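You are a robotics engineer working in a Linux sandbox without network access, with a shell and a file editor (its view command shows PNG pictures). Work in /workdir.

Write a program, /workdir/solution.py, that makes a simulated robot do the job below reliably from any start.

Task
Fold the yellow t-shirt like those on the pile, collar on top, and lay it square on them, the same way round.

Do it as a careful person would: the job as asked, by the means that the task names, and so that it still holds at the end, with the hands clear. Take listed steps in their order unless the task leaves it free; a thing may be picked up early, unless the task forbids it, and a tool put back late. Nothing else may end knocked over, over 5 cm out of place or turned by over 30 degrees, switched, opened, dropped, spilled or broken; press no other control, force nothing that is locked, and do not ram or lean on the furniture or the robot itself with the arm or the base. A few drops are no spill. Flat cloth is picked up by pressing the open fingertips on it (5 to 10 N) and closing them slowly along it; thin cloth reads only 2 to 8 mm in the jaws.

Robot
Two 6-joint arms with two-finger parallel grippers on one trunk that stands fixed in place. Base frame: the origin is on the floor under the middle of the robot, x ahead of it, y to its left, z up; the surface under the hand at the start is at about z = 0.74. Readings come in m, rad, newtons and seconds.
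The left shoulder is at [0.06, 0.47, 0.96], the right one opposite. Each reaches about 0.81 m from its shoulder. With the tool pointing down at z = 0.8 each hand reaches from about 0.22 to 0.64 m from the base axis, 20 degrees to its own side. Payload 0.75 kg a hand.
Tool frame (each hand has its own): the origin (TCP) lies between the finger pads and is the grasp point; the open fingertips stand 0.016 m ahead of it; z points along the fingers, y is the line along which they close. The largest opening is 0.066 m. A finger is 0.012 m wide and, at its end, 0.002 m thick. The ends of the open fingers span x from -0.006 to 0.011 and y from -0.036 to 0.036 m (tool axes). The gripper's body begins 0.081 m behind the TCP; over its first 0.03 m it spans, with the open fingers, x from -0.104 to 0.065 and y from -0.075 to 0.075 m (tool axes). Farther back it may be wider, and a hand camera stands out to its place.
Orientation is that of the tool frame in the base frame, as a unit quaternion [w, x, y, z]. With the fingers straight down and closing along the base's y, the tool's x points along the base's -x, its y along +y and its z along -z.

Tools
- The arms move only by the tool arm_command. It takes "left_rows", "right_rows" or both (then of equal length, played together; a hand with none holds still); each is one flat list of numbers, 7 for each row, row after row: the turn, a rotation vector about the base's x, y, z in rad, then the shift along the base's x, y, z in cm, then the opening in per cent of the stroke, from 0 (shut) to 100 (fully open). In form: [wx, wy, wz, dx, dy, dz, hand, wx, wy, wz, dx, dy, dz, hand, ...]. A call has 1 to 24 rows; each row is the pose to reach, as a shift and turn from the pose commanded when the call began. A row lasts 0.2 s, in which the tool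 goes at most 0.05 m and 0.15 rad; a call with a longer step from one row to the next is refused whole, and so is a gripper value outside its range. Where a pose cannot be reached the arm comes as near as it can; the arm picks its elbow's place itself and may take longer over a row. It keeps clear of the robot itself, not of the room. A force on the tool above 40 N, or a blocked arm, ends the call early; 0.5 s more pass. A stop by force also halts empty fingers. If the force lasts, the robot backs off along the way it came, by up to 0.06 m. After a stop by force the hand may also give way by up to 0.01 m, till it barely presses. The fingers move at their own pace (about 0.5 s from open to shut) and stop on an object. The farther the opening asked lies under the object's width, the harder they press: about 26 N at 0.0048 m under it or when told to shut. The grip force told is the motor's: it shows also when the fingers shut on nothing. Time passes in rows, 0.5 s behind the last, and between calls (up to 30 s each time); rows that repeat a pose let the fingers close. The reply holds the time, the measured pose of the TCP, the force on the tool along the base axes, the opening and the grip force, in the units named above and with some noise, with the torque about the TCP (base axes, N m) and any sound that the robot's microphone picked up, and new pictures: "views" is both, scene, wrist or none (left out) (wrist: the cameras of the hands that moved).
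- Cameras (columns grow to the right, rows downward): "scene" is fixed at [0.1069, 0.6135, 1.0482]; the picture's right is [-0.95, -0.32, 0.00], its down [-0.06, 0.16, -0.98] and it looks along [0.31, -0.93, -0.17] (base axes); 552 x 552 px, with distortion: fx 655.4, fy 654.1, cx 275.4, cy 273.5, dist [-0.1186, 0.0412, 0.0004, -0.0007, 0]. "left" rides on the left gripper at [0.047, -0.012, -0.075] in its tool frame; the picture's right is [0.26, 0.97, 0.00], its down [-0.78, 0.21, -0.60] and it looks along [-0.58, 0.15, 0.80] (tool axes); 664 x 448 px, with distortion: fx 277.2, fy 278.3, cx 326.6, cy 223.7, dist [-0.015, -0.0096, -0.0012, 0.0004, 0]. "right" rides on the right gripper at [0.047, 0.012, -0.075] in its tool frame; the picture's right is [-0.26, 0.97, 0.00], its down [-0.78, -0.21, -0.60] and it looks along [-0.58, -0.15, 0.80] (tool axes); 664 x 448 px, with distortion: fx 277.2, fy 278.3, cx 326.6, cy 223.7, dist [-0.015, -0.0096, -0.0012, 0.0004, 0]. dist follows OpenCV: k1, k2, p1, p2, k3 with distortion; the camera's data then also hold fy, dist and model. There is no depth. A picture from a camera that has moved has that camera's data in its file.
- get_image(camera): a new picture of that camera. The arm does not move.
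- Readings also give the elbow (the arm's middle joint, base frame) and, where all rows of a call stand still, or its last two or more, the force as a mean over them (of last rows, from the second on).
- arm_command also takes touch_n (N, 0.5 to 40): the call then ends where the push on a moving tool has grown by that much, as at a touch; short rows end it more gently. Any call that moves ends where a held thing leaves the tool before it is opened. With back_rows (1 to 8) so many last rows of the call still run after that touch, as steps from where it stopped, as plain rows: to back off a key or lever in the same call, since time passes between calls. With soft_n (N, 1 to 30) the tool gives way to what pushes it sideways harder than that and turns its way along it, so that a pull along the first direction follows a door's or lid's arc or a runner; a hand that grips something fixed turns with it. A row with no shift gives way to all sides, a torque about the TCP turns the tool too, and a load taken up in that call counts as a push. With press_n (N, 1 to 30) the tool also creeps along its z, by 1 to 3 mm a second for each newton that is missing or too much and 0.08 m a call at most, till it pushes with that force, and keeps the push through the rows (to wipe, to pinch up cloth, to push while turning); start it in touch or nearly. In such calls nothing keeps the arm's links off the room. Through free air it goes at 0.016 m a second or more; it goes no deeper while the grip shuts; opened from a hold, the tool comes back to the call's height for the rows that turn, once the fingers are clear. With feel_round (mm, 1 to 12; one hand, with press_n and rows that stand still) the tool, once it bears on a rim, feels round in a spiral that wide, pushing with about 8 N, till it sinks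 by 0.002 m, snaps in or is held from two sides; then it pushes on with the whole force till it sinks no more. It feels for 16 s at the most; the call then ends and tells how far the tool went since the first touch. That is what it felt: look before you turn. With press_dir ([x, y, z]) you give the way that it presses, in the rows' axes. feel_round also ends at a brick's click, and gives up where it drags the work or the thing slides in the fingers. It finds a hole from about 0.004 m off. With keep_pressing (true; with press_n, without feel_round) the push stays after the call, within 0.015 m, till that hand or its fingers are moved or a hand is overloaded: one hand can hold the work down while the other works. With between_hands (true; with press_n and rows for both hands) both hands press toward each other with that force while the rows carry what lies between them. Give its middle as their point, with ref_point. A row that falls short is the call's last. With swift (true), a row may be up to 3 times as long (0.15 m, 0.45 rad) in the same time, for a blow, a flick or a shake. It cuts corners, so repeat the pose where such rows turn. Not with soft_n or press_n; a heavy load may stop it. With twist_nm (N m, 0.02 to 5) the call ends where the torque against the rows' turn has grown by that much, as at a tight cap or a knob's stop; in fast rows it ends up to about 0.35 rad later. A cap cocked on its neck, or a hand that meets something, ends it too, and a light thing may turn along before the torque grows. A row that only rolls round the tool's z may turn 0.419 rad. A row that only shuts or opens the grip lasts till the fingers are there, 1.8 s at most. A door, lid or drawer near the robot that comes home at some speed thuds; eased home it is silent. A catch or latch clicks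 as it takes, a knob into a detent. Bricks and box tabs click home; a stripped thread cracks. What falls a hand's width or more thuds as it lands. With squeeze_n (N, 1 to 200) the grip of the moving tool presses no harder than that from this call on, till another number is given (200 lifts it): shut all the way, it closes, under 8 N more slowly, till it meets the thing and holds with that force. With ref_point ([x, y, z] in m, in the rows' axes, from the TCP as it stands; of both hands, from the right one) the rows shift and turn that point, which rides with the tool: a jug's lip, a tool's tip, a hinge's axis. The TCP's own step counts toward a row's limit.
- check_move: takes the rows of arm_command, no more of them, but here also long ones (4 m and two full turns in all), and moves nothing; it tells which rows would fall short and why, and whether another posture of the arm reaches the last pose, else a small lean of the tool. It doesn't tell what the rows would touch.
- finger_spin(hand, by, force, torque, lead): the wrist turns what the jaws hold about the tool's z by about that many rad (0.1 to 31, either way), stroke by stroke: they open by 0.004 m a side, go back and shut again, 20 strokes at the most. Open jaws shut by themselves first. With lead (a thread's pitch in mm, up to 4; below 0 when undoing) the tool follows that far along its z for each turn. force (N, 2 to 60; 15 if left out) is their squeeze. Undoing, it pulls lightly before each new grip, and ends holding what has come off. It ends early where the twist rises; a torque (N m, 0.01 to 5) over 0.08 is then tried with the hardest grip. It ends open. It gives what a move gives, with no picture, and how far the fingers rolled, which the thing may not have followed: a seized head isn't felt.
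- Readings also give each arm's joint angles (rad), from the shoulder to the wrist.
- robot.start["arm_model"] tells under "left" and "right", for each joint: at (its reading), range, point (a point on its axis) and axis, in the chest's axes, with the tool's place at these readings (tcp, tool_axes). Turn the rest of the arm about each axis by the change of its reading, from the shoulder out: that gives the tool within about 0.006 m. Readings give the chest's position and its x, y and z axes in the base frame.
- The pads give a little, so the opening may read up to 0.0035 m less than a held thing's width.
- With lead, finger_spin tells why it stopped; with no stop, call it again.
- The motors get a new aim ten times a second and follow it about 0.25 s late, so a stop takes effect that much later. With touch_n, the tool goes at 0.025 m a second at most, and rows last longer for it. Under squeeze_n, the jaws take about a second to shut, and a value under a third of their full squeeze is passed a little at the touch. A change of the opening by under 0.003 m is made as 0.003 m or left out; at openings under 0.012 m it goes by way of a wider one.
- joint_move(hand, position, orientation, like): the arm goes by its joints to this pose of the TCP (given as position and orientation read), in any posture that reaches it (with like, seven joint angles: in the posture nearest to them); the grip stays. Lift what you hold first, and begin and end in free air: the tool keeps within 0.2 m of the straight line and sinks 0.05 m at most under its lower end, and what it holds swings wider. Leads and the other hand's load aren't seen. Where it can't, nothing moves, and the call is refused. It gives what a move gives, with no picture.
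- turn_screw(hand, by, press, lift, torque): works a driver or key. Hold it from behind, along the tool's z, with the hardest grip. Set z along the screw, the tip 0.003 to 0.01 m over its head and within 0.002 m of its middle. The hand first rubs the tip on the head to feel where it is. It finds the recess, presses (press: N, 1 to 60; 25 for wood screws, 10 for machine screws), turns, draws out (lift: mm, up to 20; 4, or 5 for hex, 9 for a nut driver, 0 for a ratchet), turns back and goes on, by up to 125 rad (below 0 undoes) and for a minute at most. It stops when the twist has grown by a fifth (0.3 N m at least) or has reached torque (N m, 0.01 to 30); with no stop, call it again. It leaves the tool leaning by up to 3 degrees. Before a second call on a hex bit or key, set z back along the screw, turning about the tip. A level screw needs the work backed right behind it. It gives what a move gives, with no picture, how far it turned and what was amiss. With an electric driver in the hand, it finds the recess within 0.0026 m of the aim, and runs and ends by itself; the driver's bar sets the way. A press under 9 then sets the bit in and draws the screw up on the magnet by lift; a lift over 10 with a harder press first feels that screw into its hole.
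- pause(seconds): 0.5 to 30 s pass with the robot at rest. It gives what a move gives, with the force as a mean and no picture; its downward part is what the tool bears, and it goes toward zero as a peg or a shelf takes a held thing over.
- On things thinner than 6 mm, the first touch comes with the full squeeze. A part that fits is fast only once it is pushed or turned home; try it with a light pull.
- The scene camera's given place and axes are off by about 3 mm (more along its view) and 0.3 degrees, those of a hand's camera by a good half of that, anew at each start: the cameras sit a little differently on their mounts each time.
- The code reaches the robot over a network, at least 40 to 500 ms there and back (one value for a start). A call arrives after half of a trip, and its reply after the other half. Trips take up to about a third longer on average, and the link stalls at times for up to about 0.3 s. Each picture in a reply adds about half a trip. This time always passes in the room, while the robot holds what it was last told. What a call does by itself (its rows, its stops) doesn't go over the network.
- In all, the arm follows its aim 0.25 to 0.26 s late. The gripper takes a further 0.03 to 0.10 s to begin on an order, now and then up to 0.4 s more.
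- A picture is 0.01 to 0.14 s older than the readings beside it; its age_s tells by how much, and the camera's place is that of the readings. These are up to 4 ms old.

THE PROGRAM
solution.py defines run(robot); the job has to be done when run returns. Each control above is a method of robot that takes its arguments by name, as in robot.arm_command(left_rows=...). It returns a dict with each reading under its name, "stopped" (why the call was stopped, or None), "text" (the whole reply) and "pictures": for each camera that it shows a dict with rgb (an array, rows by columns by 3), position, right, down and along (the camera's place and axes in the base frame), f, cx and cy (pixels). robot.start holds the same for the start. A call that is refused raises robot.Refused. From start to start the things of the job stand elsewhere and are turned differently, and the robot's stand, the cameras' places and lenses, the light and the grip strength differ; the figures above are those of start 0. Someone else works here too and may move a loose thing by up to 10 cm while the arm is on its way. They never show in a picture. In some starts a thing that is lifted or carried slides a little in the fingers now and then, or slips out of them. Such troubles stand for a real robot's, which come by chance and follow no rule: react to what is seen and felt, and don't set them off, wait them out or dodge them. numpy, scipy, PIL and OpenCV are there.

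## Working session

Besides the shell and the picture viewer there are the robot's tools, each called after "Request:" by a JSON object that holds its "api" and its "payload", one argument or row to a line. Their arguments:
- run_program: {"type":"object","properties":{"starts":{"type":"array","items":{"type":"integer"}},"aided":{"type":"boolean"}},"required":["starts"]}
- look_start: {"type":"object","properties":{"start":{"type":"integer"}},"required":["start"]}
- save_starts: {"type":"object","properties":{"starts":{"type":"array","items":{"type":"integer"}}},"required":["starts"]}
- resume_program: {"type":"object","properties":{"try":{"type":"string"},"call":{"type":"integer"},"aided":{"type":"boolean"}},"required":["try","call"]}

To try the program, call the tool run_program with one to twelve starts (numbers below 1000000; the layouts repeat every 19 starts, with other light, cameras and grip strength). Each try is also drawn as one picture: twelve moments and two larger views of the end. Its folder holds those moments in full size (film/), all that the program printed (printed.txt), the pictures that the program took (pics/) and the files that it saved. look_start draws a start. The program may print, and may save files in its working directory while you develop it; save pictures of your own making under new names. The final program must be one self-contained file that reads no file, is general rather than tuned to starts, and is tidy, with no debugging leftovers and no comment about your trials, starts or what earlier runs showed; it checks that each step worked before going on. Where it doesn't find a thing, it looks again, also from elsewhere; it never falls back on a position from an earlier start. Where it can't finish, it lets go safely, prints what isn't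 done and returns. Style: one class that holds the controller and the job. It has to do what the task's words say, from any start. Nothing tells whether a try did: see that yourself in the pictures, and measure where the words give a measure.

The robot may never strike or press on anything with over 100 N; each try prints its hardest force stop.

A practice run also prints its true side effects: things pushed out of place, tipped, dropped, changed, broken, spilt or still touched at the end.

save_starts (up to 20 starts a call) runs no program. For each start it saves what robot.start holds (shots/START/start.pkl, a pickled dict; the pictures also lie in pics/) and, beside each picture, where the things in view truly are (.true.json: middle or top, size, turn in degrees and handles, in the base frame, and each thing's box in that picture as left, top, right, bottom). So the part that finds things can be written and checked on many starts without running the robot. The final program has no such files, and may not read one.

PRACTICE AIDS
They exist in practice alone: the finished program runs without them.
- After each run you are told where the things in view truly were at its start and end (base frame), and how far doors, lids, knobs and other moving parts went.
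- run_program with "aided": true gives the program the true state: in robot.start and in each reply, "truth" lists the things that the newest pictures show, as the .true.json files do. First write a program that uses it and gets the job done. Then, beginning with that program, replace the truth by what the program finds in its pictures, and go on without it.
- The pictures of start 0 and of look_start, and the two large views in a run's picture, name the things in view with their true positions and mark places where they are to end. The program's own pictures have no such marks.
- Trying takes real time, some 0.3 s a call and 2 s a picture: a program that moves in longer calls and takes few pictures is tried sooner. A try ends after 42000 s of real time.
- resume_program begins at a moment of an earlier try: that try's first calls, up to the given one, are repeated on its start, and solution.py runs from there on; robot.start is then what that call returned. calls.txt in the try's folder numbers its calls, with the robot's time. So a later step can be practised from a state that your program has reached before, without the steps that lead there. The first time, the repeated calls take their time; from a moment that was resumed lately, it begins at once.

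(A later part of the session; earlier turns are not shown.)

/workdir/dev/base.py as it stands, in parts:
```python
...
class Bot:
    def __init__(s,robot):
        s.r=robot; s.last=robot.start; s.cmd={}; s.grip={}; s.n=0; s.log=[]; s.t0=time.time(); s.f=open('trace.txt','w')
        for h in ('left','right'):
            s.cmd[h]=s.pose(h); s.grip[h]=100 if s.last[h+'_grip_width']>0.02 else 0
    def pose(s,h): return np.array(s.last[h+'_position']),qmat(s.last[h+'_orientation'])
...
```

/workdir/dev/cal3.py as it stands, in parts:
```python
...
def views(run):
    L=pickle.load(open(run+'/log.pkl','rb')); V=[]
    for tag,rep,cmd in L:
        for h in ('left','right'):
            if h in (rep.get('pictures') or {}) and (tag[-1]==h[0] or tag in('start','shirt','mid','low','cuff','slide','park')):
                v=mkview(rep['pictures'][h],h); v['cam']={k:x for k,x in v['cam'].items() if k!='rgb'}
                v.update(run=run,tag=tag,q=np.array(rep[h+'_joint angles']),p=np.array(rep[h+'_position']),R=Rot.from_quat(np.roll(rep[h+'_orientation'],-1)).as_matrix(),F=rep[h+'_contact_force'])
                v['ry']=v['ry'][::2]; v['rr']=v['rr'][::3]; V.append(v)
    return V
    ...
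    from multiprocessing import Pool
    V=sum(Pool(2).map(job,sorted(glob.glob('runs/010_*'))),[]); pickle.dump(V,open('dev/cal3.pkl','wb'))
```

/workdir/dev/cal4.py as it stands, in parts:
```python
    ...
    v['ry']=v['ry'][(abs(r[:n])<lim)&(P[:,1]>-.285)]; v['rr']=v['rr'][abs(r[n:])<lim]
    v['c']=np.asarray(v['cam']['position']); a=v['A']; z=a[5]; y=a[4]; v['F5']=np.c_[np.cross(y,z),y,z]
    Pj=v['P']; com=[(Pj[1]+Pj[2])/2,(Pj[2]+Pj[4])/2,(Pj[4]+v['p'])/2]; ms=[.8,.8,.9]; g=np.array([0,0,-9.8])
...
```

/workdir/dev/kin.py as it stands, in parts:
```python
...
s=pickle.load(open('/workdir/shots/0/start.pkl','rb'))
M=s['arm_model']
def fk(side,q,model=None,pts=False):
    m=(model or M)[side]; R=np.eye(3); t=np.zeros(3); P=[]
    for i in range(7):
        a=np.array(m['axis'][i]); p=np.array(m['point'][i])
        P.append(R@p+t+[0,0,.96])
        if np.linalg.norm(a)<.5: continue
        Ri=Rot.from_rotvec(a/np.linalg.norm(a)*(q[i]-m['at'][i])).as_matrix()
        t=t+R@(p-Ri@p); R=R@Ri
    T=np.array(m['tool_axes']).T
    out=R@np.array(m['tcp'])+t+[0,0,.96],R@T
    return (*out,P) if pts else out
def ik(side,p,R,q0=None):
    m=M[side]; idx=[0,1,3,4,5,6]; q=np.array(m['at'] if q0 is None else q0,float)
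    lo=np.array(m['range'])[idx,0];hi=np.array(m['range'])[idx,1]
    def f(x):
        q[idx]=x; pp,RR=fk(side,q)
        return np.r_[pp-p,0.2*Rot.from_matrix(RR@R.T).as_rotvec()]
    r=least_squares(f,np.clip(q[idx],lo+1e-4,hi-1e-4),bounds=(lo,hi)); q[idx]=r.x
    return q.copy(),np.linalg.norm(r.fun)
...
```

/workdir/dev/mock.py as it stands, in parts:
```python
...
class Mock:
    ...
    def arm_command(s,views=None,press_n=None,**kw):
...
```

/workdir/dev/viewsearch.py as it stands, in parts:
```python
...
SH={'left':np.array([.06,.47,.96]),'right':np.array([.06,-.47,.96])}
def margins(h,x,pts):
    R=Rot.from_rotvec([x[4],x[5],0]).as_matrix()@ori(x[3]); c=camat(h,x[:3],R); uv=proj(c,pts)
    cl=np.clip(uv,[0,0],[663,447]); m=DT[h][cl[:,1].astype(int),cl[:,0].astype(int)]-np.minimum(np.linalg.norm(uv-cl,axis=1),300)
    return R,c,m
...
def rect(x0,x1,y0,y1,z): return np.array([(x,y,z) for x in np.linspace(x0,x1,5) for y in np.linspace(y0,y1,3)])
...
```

```bash
cd /workdir; cat > dev/core.py <<'E'
"""Folds the T-shirt that lies face down on the table and lays it on the pile of folded ones.

The hand cameras are first calibrated on the outline of the flat shirt. Both hands then fold in
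the two sides and fold the hem up to the collar. The right hand lifts the packet by its fold,
turns it round and draws it onto the pile, so that it comes to lie collar up.
"""
from types import SimpleNamespace

import cv2
import numpy as np
from scipy.optimize import least_squares

HANDS = ("left", "right")
SIDE = {"left": 1, "right": -1}
OTHER = {"left": "right", "right": "left"}
UP = np.array([0.0, 0.0, 1.0])


def turn(vector):
    """Rotation matrix of a rotation vector."""
    return cv2.Rodrigues(np.asarray(vector, float))[0]


def turn_between(start, end):
    """Rotation vector that takes one orientation to another."""
    return cv2.Rodrigues(end @ start.T)[0].ravel()


def heading(degrees):
    """Unit vector in the table's plane."""
    return np.array([np.cos(np.radians(degrees)), np.sin(np.radians(degrees))])


def bearing(vector):
    return np.degrees(np.arctan2(vector[1], vector[0]))


def tilt(lean, toward):
    """Rotation that leans downward fingers by so many degrees toward a bearing."""
    x, y = heading(toward)
    return turn(np.radians(lean) * np.array([y, -x, 0.0]))


def down(yaw):
    """Fingers straight down; at yaw 0 they close along y, at 90 along x."""
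    return turn(np.radians(yaw) * UP) @ np.diag([-1.0, 1.0, -1.0])


def to_table(frame, points):
    """From a frame (x, y, bearing), with u along and v to the left, to the base frame."""
    c, s = heading(frame[2])
    return np.asarray(points, float) @ np.array([[c, s], [-s, c]]) + frame[:2]


def to_frame(frame, points):
    c, s = heading(frame[2])
    return (np.asarray(points, float) - frame[:2]) @ np.array([[c, -s], [s, c]])


class Trouble(Exception):
    """The job can't go on."""


class ShirtFolder:
    # The robot, in m.
    WRIST = 0.2             # from the wrist to the TCP
    REACH = 0.58            # from the shoulder to the wrist, with the elbow still bent
    TIP = 0.016             # from the TCP to the fingertips
    STROKE = 0.066
    FINGER = np.array([[x, y, z] for z, xs, ys in ((0.019, (-0.008, 0.013), (-0.002, 0.005)),
                                                   (-0.04, (-0.020, 0.024), (-0.002, 0.034)),
                                                   (-0.07, (-0.025, 0.028), (-0.002, 0.040)))
                       for x in xs for y in ys])
    # Poses from which the open fingers hide little: x, y, z, yaw, lean and its bearing.
    VIEWS = {"table": {"left": (0.259, 0.238, 1.2, -10, 41, -131), "right": (0.267, -0.3, 1.151, 11, 45, 130)},
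             "near": {"left": (0.27, 0.2, 0.87, -40, 0, 0), "right": (0.27, -0.22, 0.87, 40, 0, 0)},
             "pile": {"left": (0.3, 0.3, 1.06, -20, 0, 0), "right": (0.36, -0.357, 1.23, -69, 52, 98)}}
    # The map of the table: its corner and cell size in m, and its cells along x and y.
    MAP_CORNER, CELL, MAP_SHAPE = np.array([0.1, -0.75]), 0.001, (750, 1200)
    # Half a T-shirt of length 1, as a first guess: hem, armpit, cuff, cuff, shoulder, neck, nape.
    T_SHIRT = np.array([[0.0, 0.37], [0.6, 0.37], [0.56, 0.47], [0.77, 0.56], [0.88, 0.4], [1.0, 0.12], [0.97, 0.05]])
    HEM, ARMPIT, CUFF_LOW, CUFF_HIGH, SHOULDER, NECK, NAPE = range(7)

    def __init__(self, robot):
        self.robot = robot
        self.reading = dict(robot.start)
        self.table = 0.74
        self.arms = {hand: self.read_model(hand) for hand in HANDS}
        self.errors = {hand: np.zeros(12) for hand in HANDS}
        self.sent, self.aim = {}, {}
        for hand in HANDS:
            self.resync(hand)
            self.aim[hand] = (*self.sent[hand], 100.0)
        self.shape = self.frame = self.pile = None

    # ------------------------------------------------------------------ kinematics

    def read_model(self, hand):
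        model = self.reading["arm_model"][hand]
        chest, axes = np.array(self.reading["chest position"]), np.array(self.reading["chest axes"])
        used = np.linalg.norm(model["axis"], axis=1) > 0.5
        spin = np.array(model["axis"])[used] @ axes
        return SimpleNamespace(used=used, at=np.array(model["at"])[used], range=np.array(model["range"])[used],
                               points=np.array(model["point"])[used] @ axes + chest,
                               axes=spin / np.linalg.norm(spin, axis=1, keepdims=True),
                               tcp=np.array(model["tcp"]) @ axes + chest,
                               tool=axes.T @ np.array(model["tool_axes"]).T)

    def joints(self, hand):
        return np.array(self.reading[hand + "_joint angles"])[self.arms[hand].used]

    def forward(self, hand, joints):
        """The TCP, the tool's axes and the Jacobian at these joint angles."""
        arm = self.arms[hand]
        rotation, shift, points, axes = np.eye(3), np.zeros(3), [], []
        for point, axis, angle in zip(arm.points, arm.axes, joints - arm.at):
            points.append(rotation @ point + shift)
            axes.append(rotation @ axis)
            step = turn(axis * angle)
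            shift = shift + rotation @ (point - step @ point)
            rotation = rotation @ step
        tcp = rotation @ arm.tcp + shift
        return tcp, rotation @ arm.tool, np.hstack([np.cross(axes, tcp - points), self.WRIST * np.array(axes)]).T

    def inverse(self, hand, position, rotation, joints):
        """The joint angles for a pose, from nearby ones."""
        for _ in range(8):
            tcp, tool, jacobian = self.forward(hand, joints)
            miss = np.r_[position - tcp, self.WRIST * turn_between(tool, rotation)]
            if np.linalg.norm(miss) < 0.001:
                break
            step = np.linalg.solve(jacobian.T @ jacobian + 4e-4 * np.eye(6), jacobian.T @ miss)
            joints = np.clip(joints + step, *self.arms[hand].range.T)
        return joints

    def tool_error(self, hand, joints, errors):
        """How the tool is shifted and turned by errors of the joints and of the arm's place."""
        tcp, tool, _ = self.forward(hand, joints)
        true_tcp, true_tool, _ = self.forward(hand, joints + errors[:6])
        return true_tcp - tcp + errors[6:9], true_tool @ tool.T

    def read_pose(self, hand):
        w, *vector = self.reading[hand + "_orientation"]
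        size = np.linalg.norm(vector)
        return np.array(self.reading[hand + "_position"]), turn(np.array(vector) * 2 * np.arctan2(size, w) / size)

    def true_pose(self, hand):
        position, rotation = self.read_pose(hand)
        shift, twist = self.tool_error(hand, self.joints(hand), self.errors[hand])
        return position + shift, twist @ rotation

    def reaches(self, hand, position, rotation):
        return np.linalg.norm(position - self.WRIST * rotation[:, 2] - self.arms[hand].points[1]) < self.REACH

    def leaning(self, hand, position, rotation):
        """The orientation, leaned away from the shoulder as far as the reach needs."""
        outward = bearing(position - self.arms[hand].points[1])
        for lean in range(60):
            if self.reaches(hand, position, tilt(lean, outward) @ rotation):
                return tilt(lean, outward) @ rotation
        raise Trouble(f"the {hand} hand can't reach {np.round(position, 2)}")

    def level(self, hand, place, yaw):
        """An orientation that reaches a place on the table with both fingertips at one height."""
        for lean in sorted(range(-45, 46), key=abs):
            if self.reaches(hand, self.above(place, 0.02), tilt(lean, yaw) @ down(yaw)):
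                return tilt(lean, yaw) @ down(yaw)
        raise Trouble(f"the {hand} hand can't reach the cloth at {np.round(place, 2)}")

    def above(self, place, height):
        """The TCP's position when the fingertips stand so high over a place on the table."""
        return np.r_[place[:2], self.table + self.TIP + height]

    # ------------------------------------------------------------------ motion

    def resync(self, hand):
        self.sent[hand] = self.read_pose(hand)

    def move(self, paths, step=0.045, rows=1, hold=0, **options):
        """Takes the hands together through waypoints (position, orientation, opening; None keeps it)."""
        ways = {hand: [] for hand in paths}
        for waypoints in zip(*paths.values()):
            starts = [self.aim[hand] for hand in paths]
            ends = [[old if new is None else new for old, new in zip(*pair)] for pair in zip(starts, waypoints)]
            count = max(rows, *(int(np.ceil(max(np.linalg.norm(end[0] - start[0]) / step,
                                                np.linalg.norm(turn_between(start[1], end[1])) / 0.135)))
                                for start, end in zip(starts, ends)))
            for hand, start, end in zip(paths, starts, ends):
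                for part in np.linspace(0, 1, count + 1)[1:]:
                    ways[hand].append((start[0] + part * (end[0] - start[0]),
                                       turn(part * turn_between(start[1], end[1])) @ start[1],
                                       start[2] + part * (end[2] - start[2])))
                self.aim[hand] = tuple(end)
        ways = {hand: self.commands(hand, way + way[-1:] * hold) for hand, way in ways.items()}
        while all(ways.values()):
            batch = {hand: way[:24] for hand, way in ways.items()}
            ways = {hand: way[24:] for hand, way in ways.items()}
            self.send(batch, {k: v for k, v in options.items() if k != "views" or not all(ways.values())})

    def commands(self, hand, way):
        """The poses to command so that the tool truly takes this way, in steps the arm accepts."""
        joints, (last_position, last_rotation), result = self.joints(hand), self.sent[hand], []
        for position, rotation, opening in way:
            joints = self.inverse(hand, position, rotation, joints)
            shift, twist = self.tool_error(hand, joints, -self.errors[hand])
            change, swing = position + shift - last_position, turn_between(last_rotation, twist @ rotation)
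            last_position = last_position + change * min(1, 0.049 / max(np.linalg.norm(change), 1e-9))
            last_rotation = turn(swing * min(1, 0.148 / max(np.linalg.norm(swing), 1e-9))) @ last_rotation
            result.append((last_position, last_rotation, opening))
        return result

    def send(self, batch, options):
        rows = {hand + "_rows": [float(number) for position, rotation, opening in way for number in
                                 (*turn_between(self.sent[hand][1], rotation), *(100 * (position - self.sent[hand][0])),
                                  np.clip(opening, 0, 100))]
                for hand, way in batch.items()}
        reply = self.robot.arm_command(**rows, **options)
        self.reading.update(reply)
        for hand, way in batch.items():
            self.sent[hand] = way[-1][:2]
            if reply["stopped"] or f"{hand} hand out of reach" in reply["text"] or "press_n" in options:
                self.resync(hand)
                self.aim[hand] = (*self.true_pose(hand), way[-1][2])
        if reply["stopped"]:
            raise Trouble(f"a move was cut short: {reply['stopped']}")

    def settle(self, paths, **options):
        """Like move, but first takes up what the soft joints have left the tools short of."""
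        for hand in paths:
            self.resync(hand)
        self.move(paths, **options)

    def view_pose(self, name, hand, offset=(0, 0)):
        x, y, z, yaw, lean, toward = self.VIEWS[name][hand]
        return np.array([x + offset[0], y + offset[1], z]), tilt(lean, toward) @ down(yaw), 100

    # ------------------------------------------------------------------ seeing

    def take(self, hand):
        """The hand's newest picture, with where it shows yellow and where the fingers leave it free."""
        picture = self.reading["pictures"][hand]
        lens = np.array([[picture["f"], 0, picture["cx"]], [0, picture["fy"], picture["cy"]], [0, 0, 1]])
        rgb = cv2.undistort(picture["rgb"], lens, np.array(picture["dist"], float)).astype(np.float32)
        _, green, blue = cv2.split(cv2.GaussianBlur(rgb, (0, 0), 0.8))
        view = SimpleNamespace(hand=hand, joints=self.joints(hand), lens=lens, grey=green,
                               position=np.array(picture["position"]),
                               axes=np.array([picture[axis] for axis in ("right", "down", "along")]),
                               yellow=np.clip((green - blue) / (green + blue + 10) / 0.44, 0, 1) * (green > 40))
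        view.tcp, view.tool = self.read_pose(hand)
        view.free = np.zeros(green.shape, np.uint8)
        view.free[6:-6, 6:-6] = 1
        for side in (1, -1):
            finger = (self.FINGER + [0, self.reading[hand + "_grip_width"] / 2, 0]) * [1, side, 1]
            seen = (finger @ view.tool.T + view.tcp - view.position) @ view.axes.T
            pixels = seen[:, :2] / np.maximum(seen[:, 2:], 0.003) * lens.diagonal()[:2] + lens[:2, 2]
            cv2.fillConvexPoly(view.free, cv2.convexHull(pixels.astype(np.int32)), 0)
        return view

    def look(self, name, offset=(0, 0)):
        self.move({hand: [self.view_pose(name, hand, offset)] for hand in HANDS}, hold=2, views="wrist")
        return [self.take(hand) for hand in HANDS]

    def camera(self, view, errors=None):
        """Where the camera truly stood, and its axes as rows."""
        errors = self.errors[view.hand] if errors is None else errors
        shift, twist = self.tool_error(view.hand, view.joints, errors)
        return view.tcp + shift + twist @ (view.position - view.tcp + view.tool @ errors[9:]), view.axes @ twist.T

    def from_above(self, view, image, height):
        """A picture redrawn on the map of the table as if all in it lay at this height."""
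        position, axes = self.camera(view)
        corner = np.r_[self.MAP_CORNER, self.table + height] - position
        warp = view.lens @ axes @ np.array([[0, self.CELL, corner[0]], [self.CELL, 0, corner[1]], [0, 0, corner[2]]])
        flat = cv2.warpPerspective(image.astype(np.float32), warp, self.MAP_SHAPE[::-1],
                                   flags=cv2.INTER_LINEAR | cv2.WARP_INVERSE_MAP)
        rows, columns = np.ogrid[:self.MAP_SHAPE[0], :self.MAP_SHAPE[1]]
        return flat * (warp[2, 0] * columns + warp[2, 1] * rows + warp[2, 2] > 0.02)

    def cloth_map(self, views, height):
        """The cells that all the views that see them show yellow, and the cells that are seen at all."""
        cloth, seen = np.ones(self.MAP_SHAPE, bool), np.zeros(self.MAP_SHAPE, bool)
        for view in views:
            free = self.from_above(view, view.free, height) > 0.99
            cloth &= (self.from_above(view, view.yellow, height) > 0.5) | ~free
            seen |= free
        return cloth & seen, seen

    def patches(self, cloth):
        """The outlines of the larger pieces in a map, in m, the largest first."""
        cloth = cv2.morphologyEx(cloth.astype(np.uint8), cv2.MORPH_OPEN, np.ones((9, 9), np.uint8))
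        outlines = cv2.findContours(cloth, cv2.RETR_EXTERNAL, cv2.CHAIN_APPROX_NONE)[0]
        return [outline[:, 0, ::-1] * self.CELL + self.MAP_CORNER
                for outline in sorted(outlines, key=cv2.contourArea, reverse=True)
                if cv2.contourArea(outline) * self.CELL ** 2 > 0.008]

    def filled(self, outline):
        area = np.zeros(self.MAP_SHAPE, np.uint8)
        cv2.fillPoly(area, [np.round((outline - self.MAP_CORNER) / self.CELL).astype(np.int32)[:, ::-1]], 1)
        return area > 0

    def edge_rays(self, view):
        """Rays, in the camera's axes, to points on the rim of the yellow."""
        outlines = cv2.findContours((view.yellow > 0.5).astype(np.uint8), cv2.RETR_EXTERNAL, cv2.CHAIN_APPROX_NONE)[0]
        pixels = np.vstack([np.zeros((0, 2), int)] + [o[::6, 0] for o in outlines if cv2.contourArea(o) > 600])
        pixels = pixels[view.free[pixels[:, 1], pixels[:, 0]] > 0]
        at = (pixels[:, 1], pixels[:, 0])
        slope = np.c_[np.gradient(view.yellow, axis=1)[at], np.gradient(view.yellow, axis=0)[at]]
        pixels = pixels + np.clip(slope * ((0.5 - view.yellow[at]) / ((slope ** 2).sum(1) + 1e-4))[:, None], -1, 1)
        return np.c_[pixels, np.ones(len(pixels))] @ np.linalg.inv(view.lens).T

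    @staticmethod
    def outline(shape):
        return np.vstack([shape, shape[::-1] * [1, -1]])

    def off_outline(self, camera, rays, table, frame, shape):
        """How far, in pixels, each ray meets the table from the shirt's outline, and where in its frame."""
        position, axes = camera
        rays = rays @ axes
        slope = np.maximum(-rays[:, 2], 0.05)
        depth = (position[2] - table) / slope
        points = to_frame(frame, position[:2] + depth[:, None] * rays[:, :2])
        corners = self.outline(shape)
        edges = np.roll(corners, -1, 0) - corners
        offsets = points[:, None] - corners
        offsets -= np.clip((offsets * edges).sum(2) / (edges ** 2).sum(1), 0, 1)[..., None] * edges
        nearest = (offsets ** 2).sum(2).argmin(1)
        offsets, edges = offsets[np.arange(len(points)), nearest], edges[nearest]
        outside = np.sign(edges[:, 0] * offsets[:, 1] - edges[:, 1] * offsets[:, 0])
        return outside * np.linalg.norm(offsets, axis=1) / depth * 277 * slope / np.linalg.norm(rays, axis=1), points

    @staticmethod
    def tamed(misses, scale):
        """Residuals on which outliers have little pull."""
        return np.sign(misses) * np.sqrt(np.log1p((misses / scale) ** 2))

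    def rough_frame(self, views, shape=None):
        """Lays a T-shirt over the largest yellow piece. Gives its frame, its shape and how well it covers."""
        pieces = self.patches(self.cloth_map(views, 0.002)[0])
        if not pieces:
            return None, shape, 0.0
        cloth = self.filled(pieces[0])
        middle = np.argwhere(cloth).mean(0) * self.CELL + self.MAP_CORNER
        if shape is None:
            unit = cv2.contourArea(self.outline(self.T_SHIRT).astype(np.float32))
            shape = self.T_SHIRT * np.sqrt(cloth.sum() / unit) * self.CELL
        moments = cv2.moments(self.outline(shape).astype(np.float32))
        frames = [np.r_[middle - heading(angle) * moments["m10"] / moments["m00"], angle] for angle in range(-180, 180, 6)]
        covers = [(area & cloth).sum() / (area | cloth).sum()
                  for area in (self.filled(to_table(frame, self.outline(shape))) for frame in frames)]
        return frames[int(np.argmax(covers))], shape, max(covers)

    def calibrate(self, views, frame, shape):
        """Finds the arms' errors, the table's height and the shirt's outline on which all the views agree."""
        rays = [self.edge_rays(view) for view in views]
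        arm = [0.04, 0.02, 0.02, 0.08, 0.04, 0.05] + [0.006] * 3 + [0.002] * 3
        spread = np.r_[arm, arm, 0.004, 0.1, 0.1, 20, np.full(shape.size, 0.015), np.full(3 * len(views), 0.004)]
        spread[28] = 1e-6
        guess = np.r_[np.zeros(24), self.table, frame, shape.ravel(), np.zeros(3 * len(views))]
        working = {hand: [self.inverse(hand, self.above((x, y * SIDE[hand]), 0.1), down(0), self.arms[hand].at)
                          for x, y in ((0.3, 0.05), (0.5, 0.2), (0.3, 0.35))] for hand in HANDS}

        def unpack(scaled):
            values = guess + scaled * spread
            errors = dict(zip(HANDS, values[:24].reshape(2, 12)))
            return errors, values[24], values[25:28], values[28:42].reshape(-1, 2), values[42:].reshape(-1, 3)

        def misses(scaled):
            errors, table, frame, shape, play = unpack(scaled)
            cameras = [self.camera(view, errors[view.hand]) for view in views]
            return np.concatenate([self.off_outline((position, axes @ turn(slack)), some, table, frame, shape)[0]
                                   for (position, axes), slack, some in zip(cameras, play, rays)])

        def residuals(scaled, scale):
            errors = unpack(scaled)[0]
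            tips = [self.tool_error(hand, joints, errors[hand])[0] for hand in HANDS for joints in working[hand]]
            return np.r_[self.tamed(misses(scaled), scale), scaled, np.ravel(tips) / 0.005]

        scaled = np.zeros(len(guess))
        for scale in (25, 8, 3, 1.2):
            scaled = least_squares(residuals, scaled, args=(scale,), max_nfev=7).x
        self.errors, self.table, self.frame, self.shape, _ = unpack(scaled)
        return np.mean(np.abs(misses(scaled)) < 2)

    def fit_frame(self, views, frame, side=0):
        """Fits the flat outline, or only one side of it, to the views. Gives the frame and the share that fits."""
        sights = [(self.camera(view), self.edge_rays(view)) for view in views]

        def misses(frame):
            found = [self.off_outline(camera, rays, self.table, frame, self.shape) for camera, rays in sights]
            return np.concatenate([f[0] for f in found]), np.vstack([f[1] for f in found])

        for scale in (10, 3, 1.2):
            off, points = misses(frame)
            kept = (points[:, 1] * side >= -0.03) & (np.abs(off) < 25)
            if kept.sum() < 30:
                return frame, 0.0
            frame = least_squares(lambda f: self.tamed(misses(f)[0][kept], scale), frame, x_scale=[0.01, 0.01, 2]).x
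        return frame, np.mean(np.abs(misses(frame)[0][kept]) < 2.5)
E
cat > dev/t1.py <<'E'
import sys,pickle,glob,time; sys.path.insert(0,'dev')
from core import *
np.set_printoptions(suppress=True,linewidth=200)
class R: pass
def load(run):
    L=pickle.load(open(run+'/log.pkl','rb')); r=R(); r.start=L[0][1]; f=ShirtFolder(r); V={}
    for tag,rep,cmd in L:
        f.reading.update(rep)
        for h in HANDS:
            if h in (rep.get('pictures') or {}): V[tag,h]=f.take(h)
    return f,V
if __name__=='__main__':
    f,V=load('runs/010_start5'); L=pickle.load(open('runs/010_start5/log.pkl','rb')); ims=[]
    for h in HANDS:
        v=V['cuff',h]; im=np.dstack([v.grey]*3).astype(np.uint8).copy(); im=cv2.convertScaleAbs(im,alpha=2)
        cv2.drawContours(im,cv2.findContours(v.free,cv2.RETR_LIST,1)[0],-1,(0,0,255),1); ims.append(im)
    L=pickle.load(open('runs/008_start9/log.pkl','rb')); rep=[x[1] for x in L if x[0]=='tpinch'][0]; f.reading.update(rep); v=f.take('right')
    im=cv2.convertScaleAbs(np.dstack([v.grey]*3),alpha=2); cv2.drawContours(im,cv2.findContours(v.free,cv2.RETR_LIST,1)[0],-1,(0,0,255),1); ims.append(im)
    cv2.imwrite('dev/s.png',np.hstack(ims))
E
python3 dev/t1.py
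```

```text
(no output)
```

View /workdir/dev/s.png

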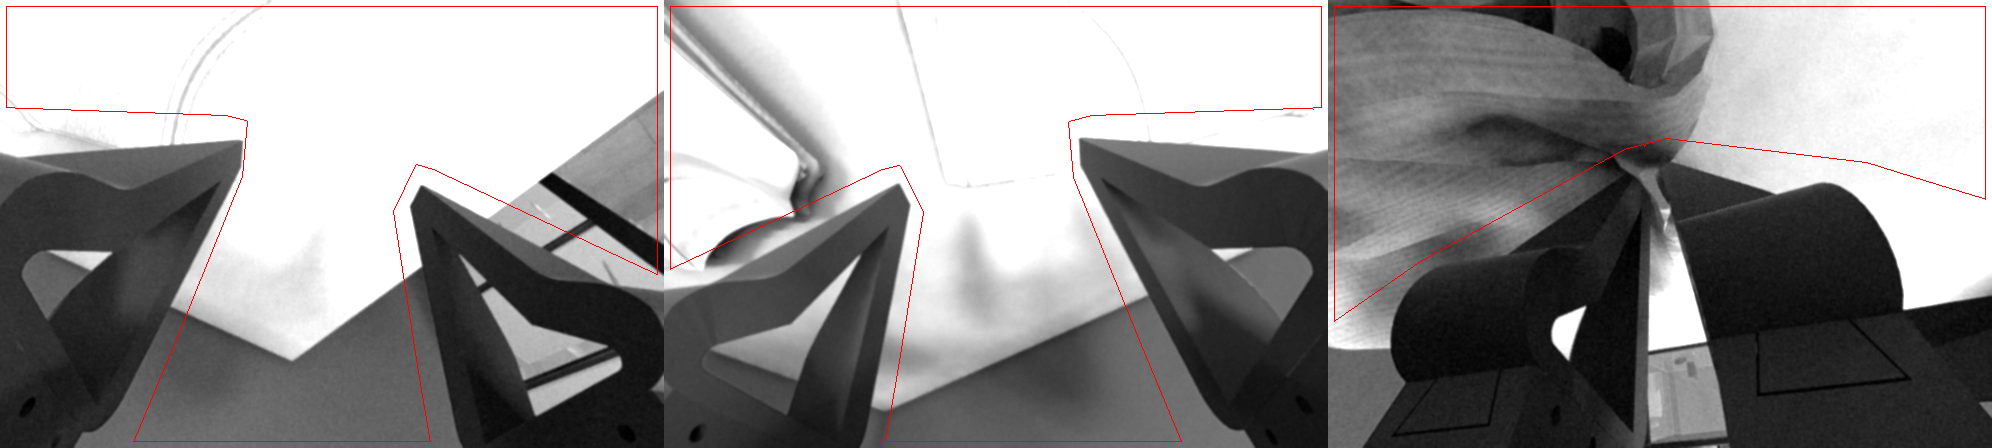

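```bash
cd /workdir; python3 - <<'E'
s=open('dev/core.py').read()
s=s.replace("(0.019, (-0.008, 0.013), (-0.002, 0.005))","(0.018, (-0.006, 0.013), (-0.003, 0.004))").replace("(-0.04, (-0.020, 0.024), (-0.002, 0.034))","(-0.04, (-0.016, 0.024), (-0.002, 0.032))").replace("(-0.07, (-0.025, 0.028), (-0.002, 0.040))","(-0.07, (-0.020, 0.028), (-0.002, 0.038))")
open('dev/core.py','w').write(s)
E
cat > dev/t2.py <<'E'
from t1 import *
exec(open('dev/base.py').read().split('PILES=')[1].split('\n')[0].join(['PILES=','']))
SETS={'A':[(t,h) for t in('start','shirt','low') for h in HANDS]+[('piler','right')],
      'B':[(t,h) for t in('start','shirt','low','cuff') for h in HANDS]+[('piler','right'),('heml','left'),('hemr','right')],
      'C':[(t,h) for t in('start','shirt') for h in HANDS]+[('piler','right')]}
def job(a):
    run,name=a; f,V=load(run); t=time.process_time()
    fr,sh,cov=f.rough_frame([V['shirt',h] for h in HANDS]); ok=f.calibrate([V[k] for k in SETS[name]],fr,sh); t=time.process_time()-t
    s=f"{run[-7:]} cov {cov:.2f} ok {ok:.2f} t {t:.1f} z {f.table:.4f} fr {(f.frame-[.196,-.0223,0])*[1e3,1e3,1]//.1*.1} L {f.shape[5,0]:.4f} w {f.shape[0,1]:.4f} |"
    for k in (('cuff','left'),('cuff','right'),('heml','left'),('hemr','right'),('farl','left'),('farr','right')):
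        v=V[k]; cam=f.camera(v); rays=f.edge_rays(v); fr=f.frame.copy()
        def m(d):
            off,P=f.off_outline(cam,rays,f.table,f.frame+[*d,0],f.shape); return off,np.linalg.norm(to_table(f.frame,P)-v.tcp[:2],axis=1)<.16
        kp=m([0,0])[1]; d=least_squares(lambda d:np.r_[f.tamed(m(d)[0][kp],4),d/.01],[0,0],x_scale=.003).x
        s+=f" {d[0]*1e3:3.0f},{d[1]*1e3:3.0f}"
    return s
if __name__=='__main__':
    from multiprocessing import Pool
    cv2.setNumThreads(1)
    for name in sys.argv[1:]:
        print(name); print('\n'.join(Pool(2).map(job,[(r,name) for r in sorted(glob.glob('runs/010_*'))])))
E
OMP_NUM_THREADS=1 OPENBLAS_NUM_THREADS=1 python3 dev/t2.py A B C
```

```text
A
_start0 cov 0.97 ok 0.49 t 6.6 z 0.7421 fr [-3.9  1.4 -2.6] L 0.4380 w 0.1661 |  -1,  3  -5,-12   5, -7   2,  4   3, -9  -8,  9
start10 cov 0.83 ok 0.37 t 6.6 z 0.7457 fr [ 0.  -0.4 -5. ] L 0.4322 w 0.1718 |  27,-19   3, -5   1,  3   2,  3   0, -0 -11,  7
start13 cov 0.93 ok 0.45 t 6.2 z 0.7419 fr [-4.2 -3.8 -3.1] L 0.4377 w 0.1635 |   2,  6   7,  7   4,  1   2,  7   2, -5  -3,  9
start17 cov 0.91 ok 0.69 t 6.6 z 0.7409 fr [ 1.8 -0.7  0.7] L 0.4421 w 0.1646 |   1, 11  30, 27   0,  3  -1, -3   0, -1  -4,  4
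_start2 cov 0.93 ok 0.29 t 6.5 z 0.7423 fr [  1.7 -55.9   5.5] L 0.4457 w 0.2370 |   0,  6  40, -4  -5, -8   6,  8 -36, 60  23,  1
_start3 cov 0.90 ok 0.68 t 6.4 z 0.7436 fr [2.8 0.4 0.1] L 0.4397 w 0.1629 |  -6, 10  27, 41  -8, -3   1,  2  -4,-12  -2,  8
_start5 cov 0.86 ok 0.31 t 6.6 z 0.7427 fr [ 7.  -5.4 -4. ] L 0.4274 w 0.1686 |  33,-32  -7,-21  -4, -1  -5,  7   0, -7 -10, 11
_start8 cov 0.94 ok 0.47 t 6.2 z 0.7407 fr [-4.5 -1.8 -2. ] L 0.4468 w 0.1662 |   3, -5  12, 18   7, -2   8,  4   0,  4   6,  3
B
_start0 cov 0.97 ok 0.37 t 10.4 z 0.7373 fr [ -3.2   3.  -11.5] L 0.4367 w 0.1776 |   1,  0 -14,-24   3,  5   3, -2  -0,  3 -24, 17
start10 cov 0.83 ok 0.59 t 10.0 z 0.7410 fr [-1.9 -2.9 -0.4] L 0.4482 w 0.1670 |   2, -4  -0, -2   0, -0  -0,  0   4, -2   6,  3
start13 cov 0.93 ok 0.75 t 10.2 z 0.7421 fr [0.  0.1 0. ] L 0.4447 w 0.1647 |   0,  0  -0,  0   0,  0   0,  1  -0, -0  -2,  2
start17 cov 0.91 ok 0.69 t 10.1 z 0.7415 fr [ 3.5 -0.8  0.3] L 0.4436 w 0.1642 |   0,  1  -1, -3  -0,  0   0,  1   0, -2   1,  6
_start2 cov 0.93 ok 0.19 t 10.4 z 0.7411 fr [ -4.1 -46.    4.8] L 0.4543 w 0.2424 |   7, 16 -11,  7   1, -9   4, 12  15, -4  21, -3
_start3 cov 0.90 ok 0.38 t 10.2 z 0.7358 fr [ -5.3   9.6 -13.1] L 0.4502 w 0.1823 |   0, -1 -10,-19   1, 11   6, -1   0,-10 -20, 15
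_start5 cov 0.86 ok 0.38 t 10.3 z 0.7402 fr [ 0.8 -4.9 -2.5] L 0.4509 w 0.1665 |   3, -2 -28,-47  -1, -0  -1,  6  -1,  3   1,  2
_start8 cov 0.94 ok 0.73 t 9.1 z 0.7426 fr [ 0.6  0.6 -0.2] L 0.4440 w 0.1643 |   0,  0   0,  0   0, -1  -0,  0  -1, -1  -2, -0
C
_start0 cov 0.97 ok 0.41 t 4.6 z 0.7491 fr [-3.3 15.1 -8. ] L 0.4270 w 0.1744 |  11,-19   4,  4   4,-10  13, 10  -0, -6 -19,  3
start10 cov 0.83 ok 0.30 t 4.3 z 0.7506 fr [  4.4  19.2 -17.6] L 0.4238 w 0.1921 | -11,-18  -2,-17  -2,  1  11,  7   0, -2 -37,  3
start13 cov 0.93 ok 0.44 t 4.7 z 0.7442 fr [-0.6 -5.  -4.3] L 0.4324 w 0.1607 |   2, -3 -16,-22   2,  4   1, 10   1, -5  -6, 13
start17 cov 0.91 ok 0.44 t 4.6 z 0.7469 fr [  8.1  13.1 -11.7] L 0.4196 w 0.1812 |   4, -3   0, -9  -8,  1   2,  3   0,  5 -28,  3
_start2 cov 0.93 ok 0.29 t 4.7 z 0.7390 fr [ -3.2 -44.2   5.2] L 0.4525 w 0.2645 |  11,  2 -19, 18   3,-20   1, 10  10, -2  18, -6
_start3 cov 0.90 ok 0.39 t 4.6 z 0.7450 fr [ 11.   23.4 -16. ] L 0.4236 w 0.1896 |  -7, -5  -2, -5 -13, -6   2,  3  27,-16 -42,  6
_start5 cov 0.86 ok 0.42 t 4.8 z 0.7493 fr [ 13.5  18.5 -16.3] L 0.4195 w 0.1935 |   8, -0   5, -0 -15, -4   1,  9 -16, -1 -38,  3
_start8 cov 0.94 ok 0.44 t 4.8 z 0.7445 fr [-5.7  9.8 -5.1] L 0.4423 w 0.1626 |  -4,  2  -9,-16   3, -3   9, -1  -1, -6  -3, -1
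```

```bash
cd /workdir; python3 - <<'E'
s=open('dev/core.py').read()
a=s.index("    def edge_rays(self, view):"); b=s.index("    @staticmethod\n    def outline(shape):")
s=s[:a]+'''    def edge_rays(self, view):
        """Rays, in the camera's axes, to points on the rim of the yellow and to points just outside them."""
        outlines = cv2.findContours((view.yellow > 0.5).astype(np.uint8), cv2.RETR_EXTERNAL, cv2.CHAIN_APPROX_NONE)[0]
        pixels = np.vstack([np.zeros((0, 2), int)] + [o[::6, 0] for o in outlines if cv2.contourArea(o) > 600])
        pixels = pixels[view.free[pixels[:, 1], pixels[:, 0]] > 0]
        at = (pixels[:, 1], pixels[:, 0])
        inward = np.c_[np.gradient(view.yellow, axis=1)[at], np.gradient(view.yellow, axis=0)[at]]
        steepness = np.linalg.norm(inward, axis=1, keepdims=True) + 1e-6
        pixels = pixels + inward / steepness * np.clip((0.5 - view.yellow[at][:, None]) / steepness, -1, 1)
        return [np.c_[some, np.ones(len(some))] @ np.linalg.inv(view.lens).T
                for some in (pixels, pixels - inward / steepness)]

'''+s[b:]
a=s.index("    @staticmethod\n    def tamed"); b=s.index("    def rough_frame")
s=s[:a]+'''    @staticmethod
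    def robust_fit(misses, usable, prior, size, scales):
        """Gauss-Newton on unknowns of about unit size; misses well beyond the shrinking scale have no pull."""
        values = np.zeros(size)
        for scale in scales:
            now = misses(values)
            weights = np.r_[usable(values) / (1 + (now / scale) ** 2) / max(scale / 2, 1.5), np.ones(len(prior(values)))]
            now = np.r_[now, prior(values)]
            slopes = np.array([np.r_[misses(values + step), prior(values + step)] - now
                               for step in 1e-4 * np.eye(size)]).T / 1e-4
            values = values - np.linalg.lstsq(slopes * weights[:, None], now * weights, rcond=None)[0]
        return values

'''+s[b:]
a=s.index("    def calibrate(self")
s=s[:a]+'''    def calibrate(self, views, frame, shape):
        """Finds the arms' errors, the table's height and the shirt's outline on which all the views agree."""
        rays = [self.edge_rays(view) for view in views]
        arm = [0.04, 0.02, 0.02, 0.08, 0.04, 0.05] + [0.006] * 3 + [0.002] * 3
        spread = np.r_[arm, arm, 0.004, 0.1, 0.1, 20, 0.3, 0, np.full(13, 0.01), np.full(3 * len(views), 0.004)]
        guess = np.r_[np.zeros(24), self.table, frame, 1, np.zeros(14 + 3 * len(views))]
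        working = [(hand, self.inverse(hand, self.above((x, y * SIDE[hand]), 0.1), down(0), self.arms[hand].at))
                   for hand in HANDS for x, y in ((0.3, 0.05), (0.5, 0.2), (0.3, 0.35))]

        def unpack(values):
            values = guess + values * spread
            return (dict(zip(HANDS, values[:24].reshape(2, 12))), values[24], values[25:28],
                    shape * values[28] + values[29:43].reshape(-1, 2), values[43:].reshape(-1, 3))

        def misses(values, outside=0):
            errors, *layout, play = unpack(values)
            cameras = [self.camera(view, errors[view.hand]) for view in views]
            return np.concatenate([self.off_outline((position, axes @ turn(slack)), some[outside], *layout)[0]
                                   for (position, axes), slack, some in zip(cameras, play, rays)])

        def usable(values):
            return misses(values, 1) - misses(values) > 0.4

        def prior(values):
            """The errors turn the tools by degrees, but shift them by millimetres only."""
            errors = unpack(values)[0]
            return np.r_[values, np.ravel([self.tool_error(hand, q, errors[hand])[0] for hand, q in working]) / 0.005]

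        values = self.robust_fit(misses, usable, prior, len(guess), (30, 25, 20, 15, 10, 8, 6, 4, 3, 2, 2))
        self.errors, self.table, self.frame, self.shape, _ = unpack(values)
        off = np.abs(misses(values))[usable(values)]
        return np.sum(off < 2) / max(np.sum(off < 15), 1)

    def fit_frame(self, views, frame, side=0):
        """Fits the flat outline, or only one side of it, to the views. Gives the frame and the share that fits."""
        sights = [(self.camera(view), self.edge_rays(view)) for view in views]
        spread = np.array([0.03, 0.03, 5])

        def found(values, outside=0):
            each = [self.off_outline(camera, rays[outside], self.table, frame + values * spread, self.shape)
                    for camera, rays in sights]
            return [np.concatenate(part) for part in zip(*each)]

        def usable(values):
            off, points = found(values)
            return (found(values, 1)[0] - off > 0.4) & (points[:, 1] * side >= -0.03)

        values = self.robust_fit(lambda v: found(v)[0], usable, lambda v: v, 3, (15, 10, 8, 6, 4, 3, 2, 2))
        off = np.abs(found(values)[0])[usable(values)]
        return frame + values * spread, np.sum(off < 2.5) / max(np.sum(off < 15), 30)
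'''
s=s.replace("from scipy.optimize import least_squares\n","")
open('dev/core.py','w').write(s)
t=open('dev/t2.py').read()
t=t.replace("rays=f.edge_rays(v)","rays=f.edge_rays(v)[0]").replace("f.tamed(m(d)[0][kp],4)","m(d)[0][kp]/3").replace("[0,0],x_scale=.003)","[0,0],x_scale=.003,loss='cauchy')").replace("from t1 import *","from t1 import *\nfrom scipy.optimize import least_squares")
open('dev/t2.py','w').write(t)
E
OMP_NUM_THREADS=1 OPENBLAS_NUM_THREADS=1 python3 dev/t2.py A B C
```

```text
A
_start0 cov 0.97 ok 1.00 t 2.7 z 0.7409 fr [ 0.1 -0.9 -0.1] L 0.4463 w 0.1648 |   0,  1   1, -1   3, -2   0,  1   0,  0  -1,  3
start10 cov 0.83 ok 1.00 t 2.6 z 0.7402 fr [-1.4  1.4  0.3] L 0.4489 w 0.1667 |  -2,  1   1, -2  -1,  1   2, -3  -1, -3  -2, -3
start13 cov 0.93 ok 1.00 t 2.7 z 0.7415 fr [-0.1 -1.   0. ] L 0.4464 w 0.1651 |   1,  1  -2, -1   1,  2  -1,  3  -1,  1   0,  0
start17 cov 0.91 ok 1.00 t 2.7 z 0.7396 fr [3.3 0.3 0.1] L 0.4478 w 0.1656 |  -1,  2  -1, -3   0,  2  -1, -4  -0,  1  -4,  0
_start2 cov 0.93 ok 1.00 t 2.9 z 0.7435 fr [-3.9  1.2  0. ] L 0.4463 w 0.1654 |  -2, -1  -1, -0  -0, -2   2,  4   2,  2   2, -1
_start3 cov 0.90 ok 1.00 t 2.9 z 0.7414 fr [ 0.2 -0.5  0.1] L 0.4444 w 0.1645 |  -2,  1   0, -1  -6, -2  -0,  1  -3, -7  -1,  2
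_start5 cov 0.86 ok 1.00 t 2.9 z 0.7407 fr [ 2.9  1.1 -0.1] L 0.4448 w 0.1653 |  -0,  2   0, -2  -3,  0  -1,  0  -1, -5  -2,  1
_start8 cov 0.94 ok 1.00 t 2.8 z 0.7424 fr [ 0.2  0.9 -0.2] L 0.4443 w 0.1645 |   0,  1   1, -0   1, -2   0,  0  -0, -1  -2, -0
B
_start0 cov 0.97 ok 1.00 t 4.4 z 0.7406 fr [-0.1 -1.   0. ] L 0.4462 w 0.1648 |   0,  0   0, -0   0, -0   0,  0  -3,  0  -2,  2
start10 cov 0.83 ok 1.00 t 4.4 z 0.7410 fr [-1.1  1.   0.3] L 0.4479 w 0.1665 |  -0, -0   0, -0  -0,  0   0, -0  -1, -4  -3, -2
start13 cov 0.93 ok 1.00 t 4.4 z 0.7416 fr [-0.5  0.1 -0.1] L 0.4460 w 0.1651 |   0,  0  -0, -0   0,  0   0,  0  -1,  1  -2,  1
start17 cov 0.91 ok 1.00 t 4.4 z 0.7404 fr [2.9 0.3 0. ] L 0.4471 w 0.1652 |  -0,  0  -0, -0   0,  1  -0, -1   0, -0  -4,  0
_start2 cov 0.93 ok 1.00 t 4.4 z 0.7435 fr [-3.7  1.3  0. ] L 0.4460 w 0.1655 |  -0, -0   0, -0   0, -0   0,  1   0,  2  -1, -0
_start3 cov 0.90 ok 1.00 t 4.4 z 0.7413 fr [-0.8 -0.8  0.1] L 0.4449 w 0.1645 |   0,  0  -0, -0  -1, -1   0,  0  -2, -5  -3,  2
_start5 cov 0.86 ok 0.99 t 4.5 z 0.7409 fr [ 1.9  1.1 -0.1] L 0.4461 w 0.1651 |   0,  0   0, -0  -0, -0   0,  0  -1, -4  -3, -0
_start8 cov 0.94 ok 1.00 t 4.5 z 0.7422 fr [ 0.2  0.7 -0.2] L 0.4447 w 0.1647 |   0,  0   0, -0   0, -0  -0,  0  -0, -0  -2, -1
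C
_start0 cov 0.97 ok 1.00 t 2.1 z 0.7404 fr [-0.3 -2.  -0.1] L 0.4467 w 0.1645 |  -0,  1   0, -1   2, -0   1,  3  -1,  1   1,  3
start10 cov 0.83 ok 1.00 t 2.0 z 0.7402 fr [-1.   3.2 -0.1] L 0.4499 w 0.1667 |  -3,  2   2, -2  -3, -0   2, -3  -2, -7  -1, -5
start13 cov 0.93 ok 1.00 t 2.1 z 0.7421 fr [-1.3 -1.6  0.1] L 0.4452 w 0.1644 |   2,  1  -1, -0   2,  2   1,  4   0,  1   3,  1
start17 cov 0.91 ok 1.00 t 2.1 z 0.7406 fr [1.2 0.6 0. ] L 0.4464 w 0.1652 |   1,  1   2, -3   1,  2   0, -3   0,  2  -2, -1
_start2 cov 0.93 ok 1.00 t 2.1 z 0.7435 fr [-6.7  0.1  0.3] L 0.4459 w 0.1650 |   0, -1  -1, -1   1, -3   4,  4   5,  4   5, -1
_start3 cov 0.90 ok 1.00 t 2.1 z 0.7414 fr [ 0.3 -0.2  0.1] L 0.4444 w 0.1640 |  -1,  1   0, -1  -7, -3   1,  2  -4,-10   0,  3
_start5 cov 0.86 ok 1.00 t 2.1 z 0.7418 fr [1.6 0.4 0. ] L 0.4438 w 0.1647 |   2,  1   1, -2  -1, -1   0,  1  -0, -4   0,  1
_start8 cov 0.94 ok 1.00 t 2.1 z 0.7426 fr [ 0.6  2.2 -0.4] L 0.4439 w 0.1643 |  -0,  1   1, -0   1, -2   1, -0  -0, -1  -2, -2
```

```bash
cd /workdir; cat > dev/vs2.py <<'E'
from viewsearch import *
from core import tilt,down,bearing
def search2(h,pts,box,need=25,wv=1):
    def f(x):
        R,c,m=margins(h,x,pts); w=x[:3]-.2*R[:,2]-SH[h]; L=np.linalg.norm(w)
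        el=np.arctan2(w[2],np.hypot(*w[:2]))-np.arccos(min(L/.606,1)); fa=np.r_[w[:2]/np.hypot(*w[:2])*np.cos(el),np.sin(el)]
        q5=np.arccos(fa@R[:,2]); d=pts.mean(0)-c['position']
        return np.maximum(need-m,0).mean()*.1+max(need-m.min(),0)*.02+max(L-.55,0)*100+max(q5-1.9,0)*10+wv*np.hypot(*d[:2])/-d[2]+np.linalg.norm(d)+.3*np.hypot(x[4],x[5])
    r=differential_evolution(f,box,seed=1,maxiter=100,popsize=12,tol=1e-4,polish=False)
    R,c,m=margins(h,r.x,pts); q,e=ik(h,r.x[:3],R); x=r.x
    print(h,x[:3].round(3),'yaw %.0f lean %.0f toward %.0f'%(x[3],np.degrees(np.hypot(x[4],x[5])),np.degrees(np.arctan2(x[4],-x[5]))),'cam',c['position'].round(2),'min margin %.0f'%m.min(),'frac %.2f'%(m>10).mean(),'ik %.4f'%e,q.round(2))
search2('left',rect(.2,.56,-.6,-.24,.78),[(.25,.5),(.2,.35),(.95,1.25),(-120,120),(-.9,.9),(-.9,.9)])
H=np.array([(.196,.1675),(.33,.167),(.463,.166),(.446,.21),(.543,.2535),(.591,.178),(.644,.052)])
O=np.c_[outline(H),np.full(14,.742)]; O=np.vstack([O,O+[.05,.02,0]])
search2('left',O,[(.2,.5),(.2,.4),(.95,1.25),(-120,90),(-.9,.9),(-.9,.9)])
search2('right',O,[(.2,.5),(-.4,-.2),(.95,1.25),(-90,120),(-.9,.9),(-.9,.9)])
E
cd /workdir; PYTHONPATH=dev python3 dev/vs2.py
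```

```text
Traceback (most recent call last):
  File "/workdir/dev/vs2.py", line 1, in <module>
    from viewsearch import *
  File "/workdir/dev/viewsearch.py", line 2, in <module>
    from cal import *
  File "/workdir/dev/cal.py", line 2, in <module>
    from lib import *
  File "/workdir/dev/lib.py", line 1, in <module>
    import cv2, numpy as np, pickle, json
ModuleNotFoundError: No module named 'cv2'
```

```bash
cd /workdir; echo $PYTHONPATH; python3 dev/vs2.py
```

```text
left [0.298 0.2   1.225] yaw -118 lean 26 toward 10 cam [0.27 0.24 1.3 ] min margin 26 frac 1.00 ik 0.0000 [ 1.08  0.    0.    1.06 -0.45  1.89 -1.16]
left [0.201 0.273 1.215] yaw -11 lean 36 toward -115 cam [0.17 0.31 1.29] min margin 20 frac 1.00 ik 0.0000 [ 0.45 -0.41  0.    1.58  0.66  1.89  0.5 ]
right [ 0.292 -0.206  1.227] yaw 109 lean 25 toward -7 cam [ 0.26 -0.25  1.3 ] min margin 18 frac 1.00 ik 0.0000 [ 1.07 -0.03  0.    1.09 -0.42  1.88 -1.  ]
```

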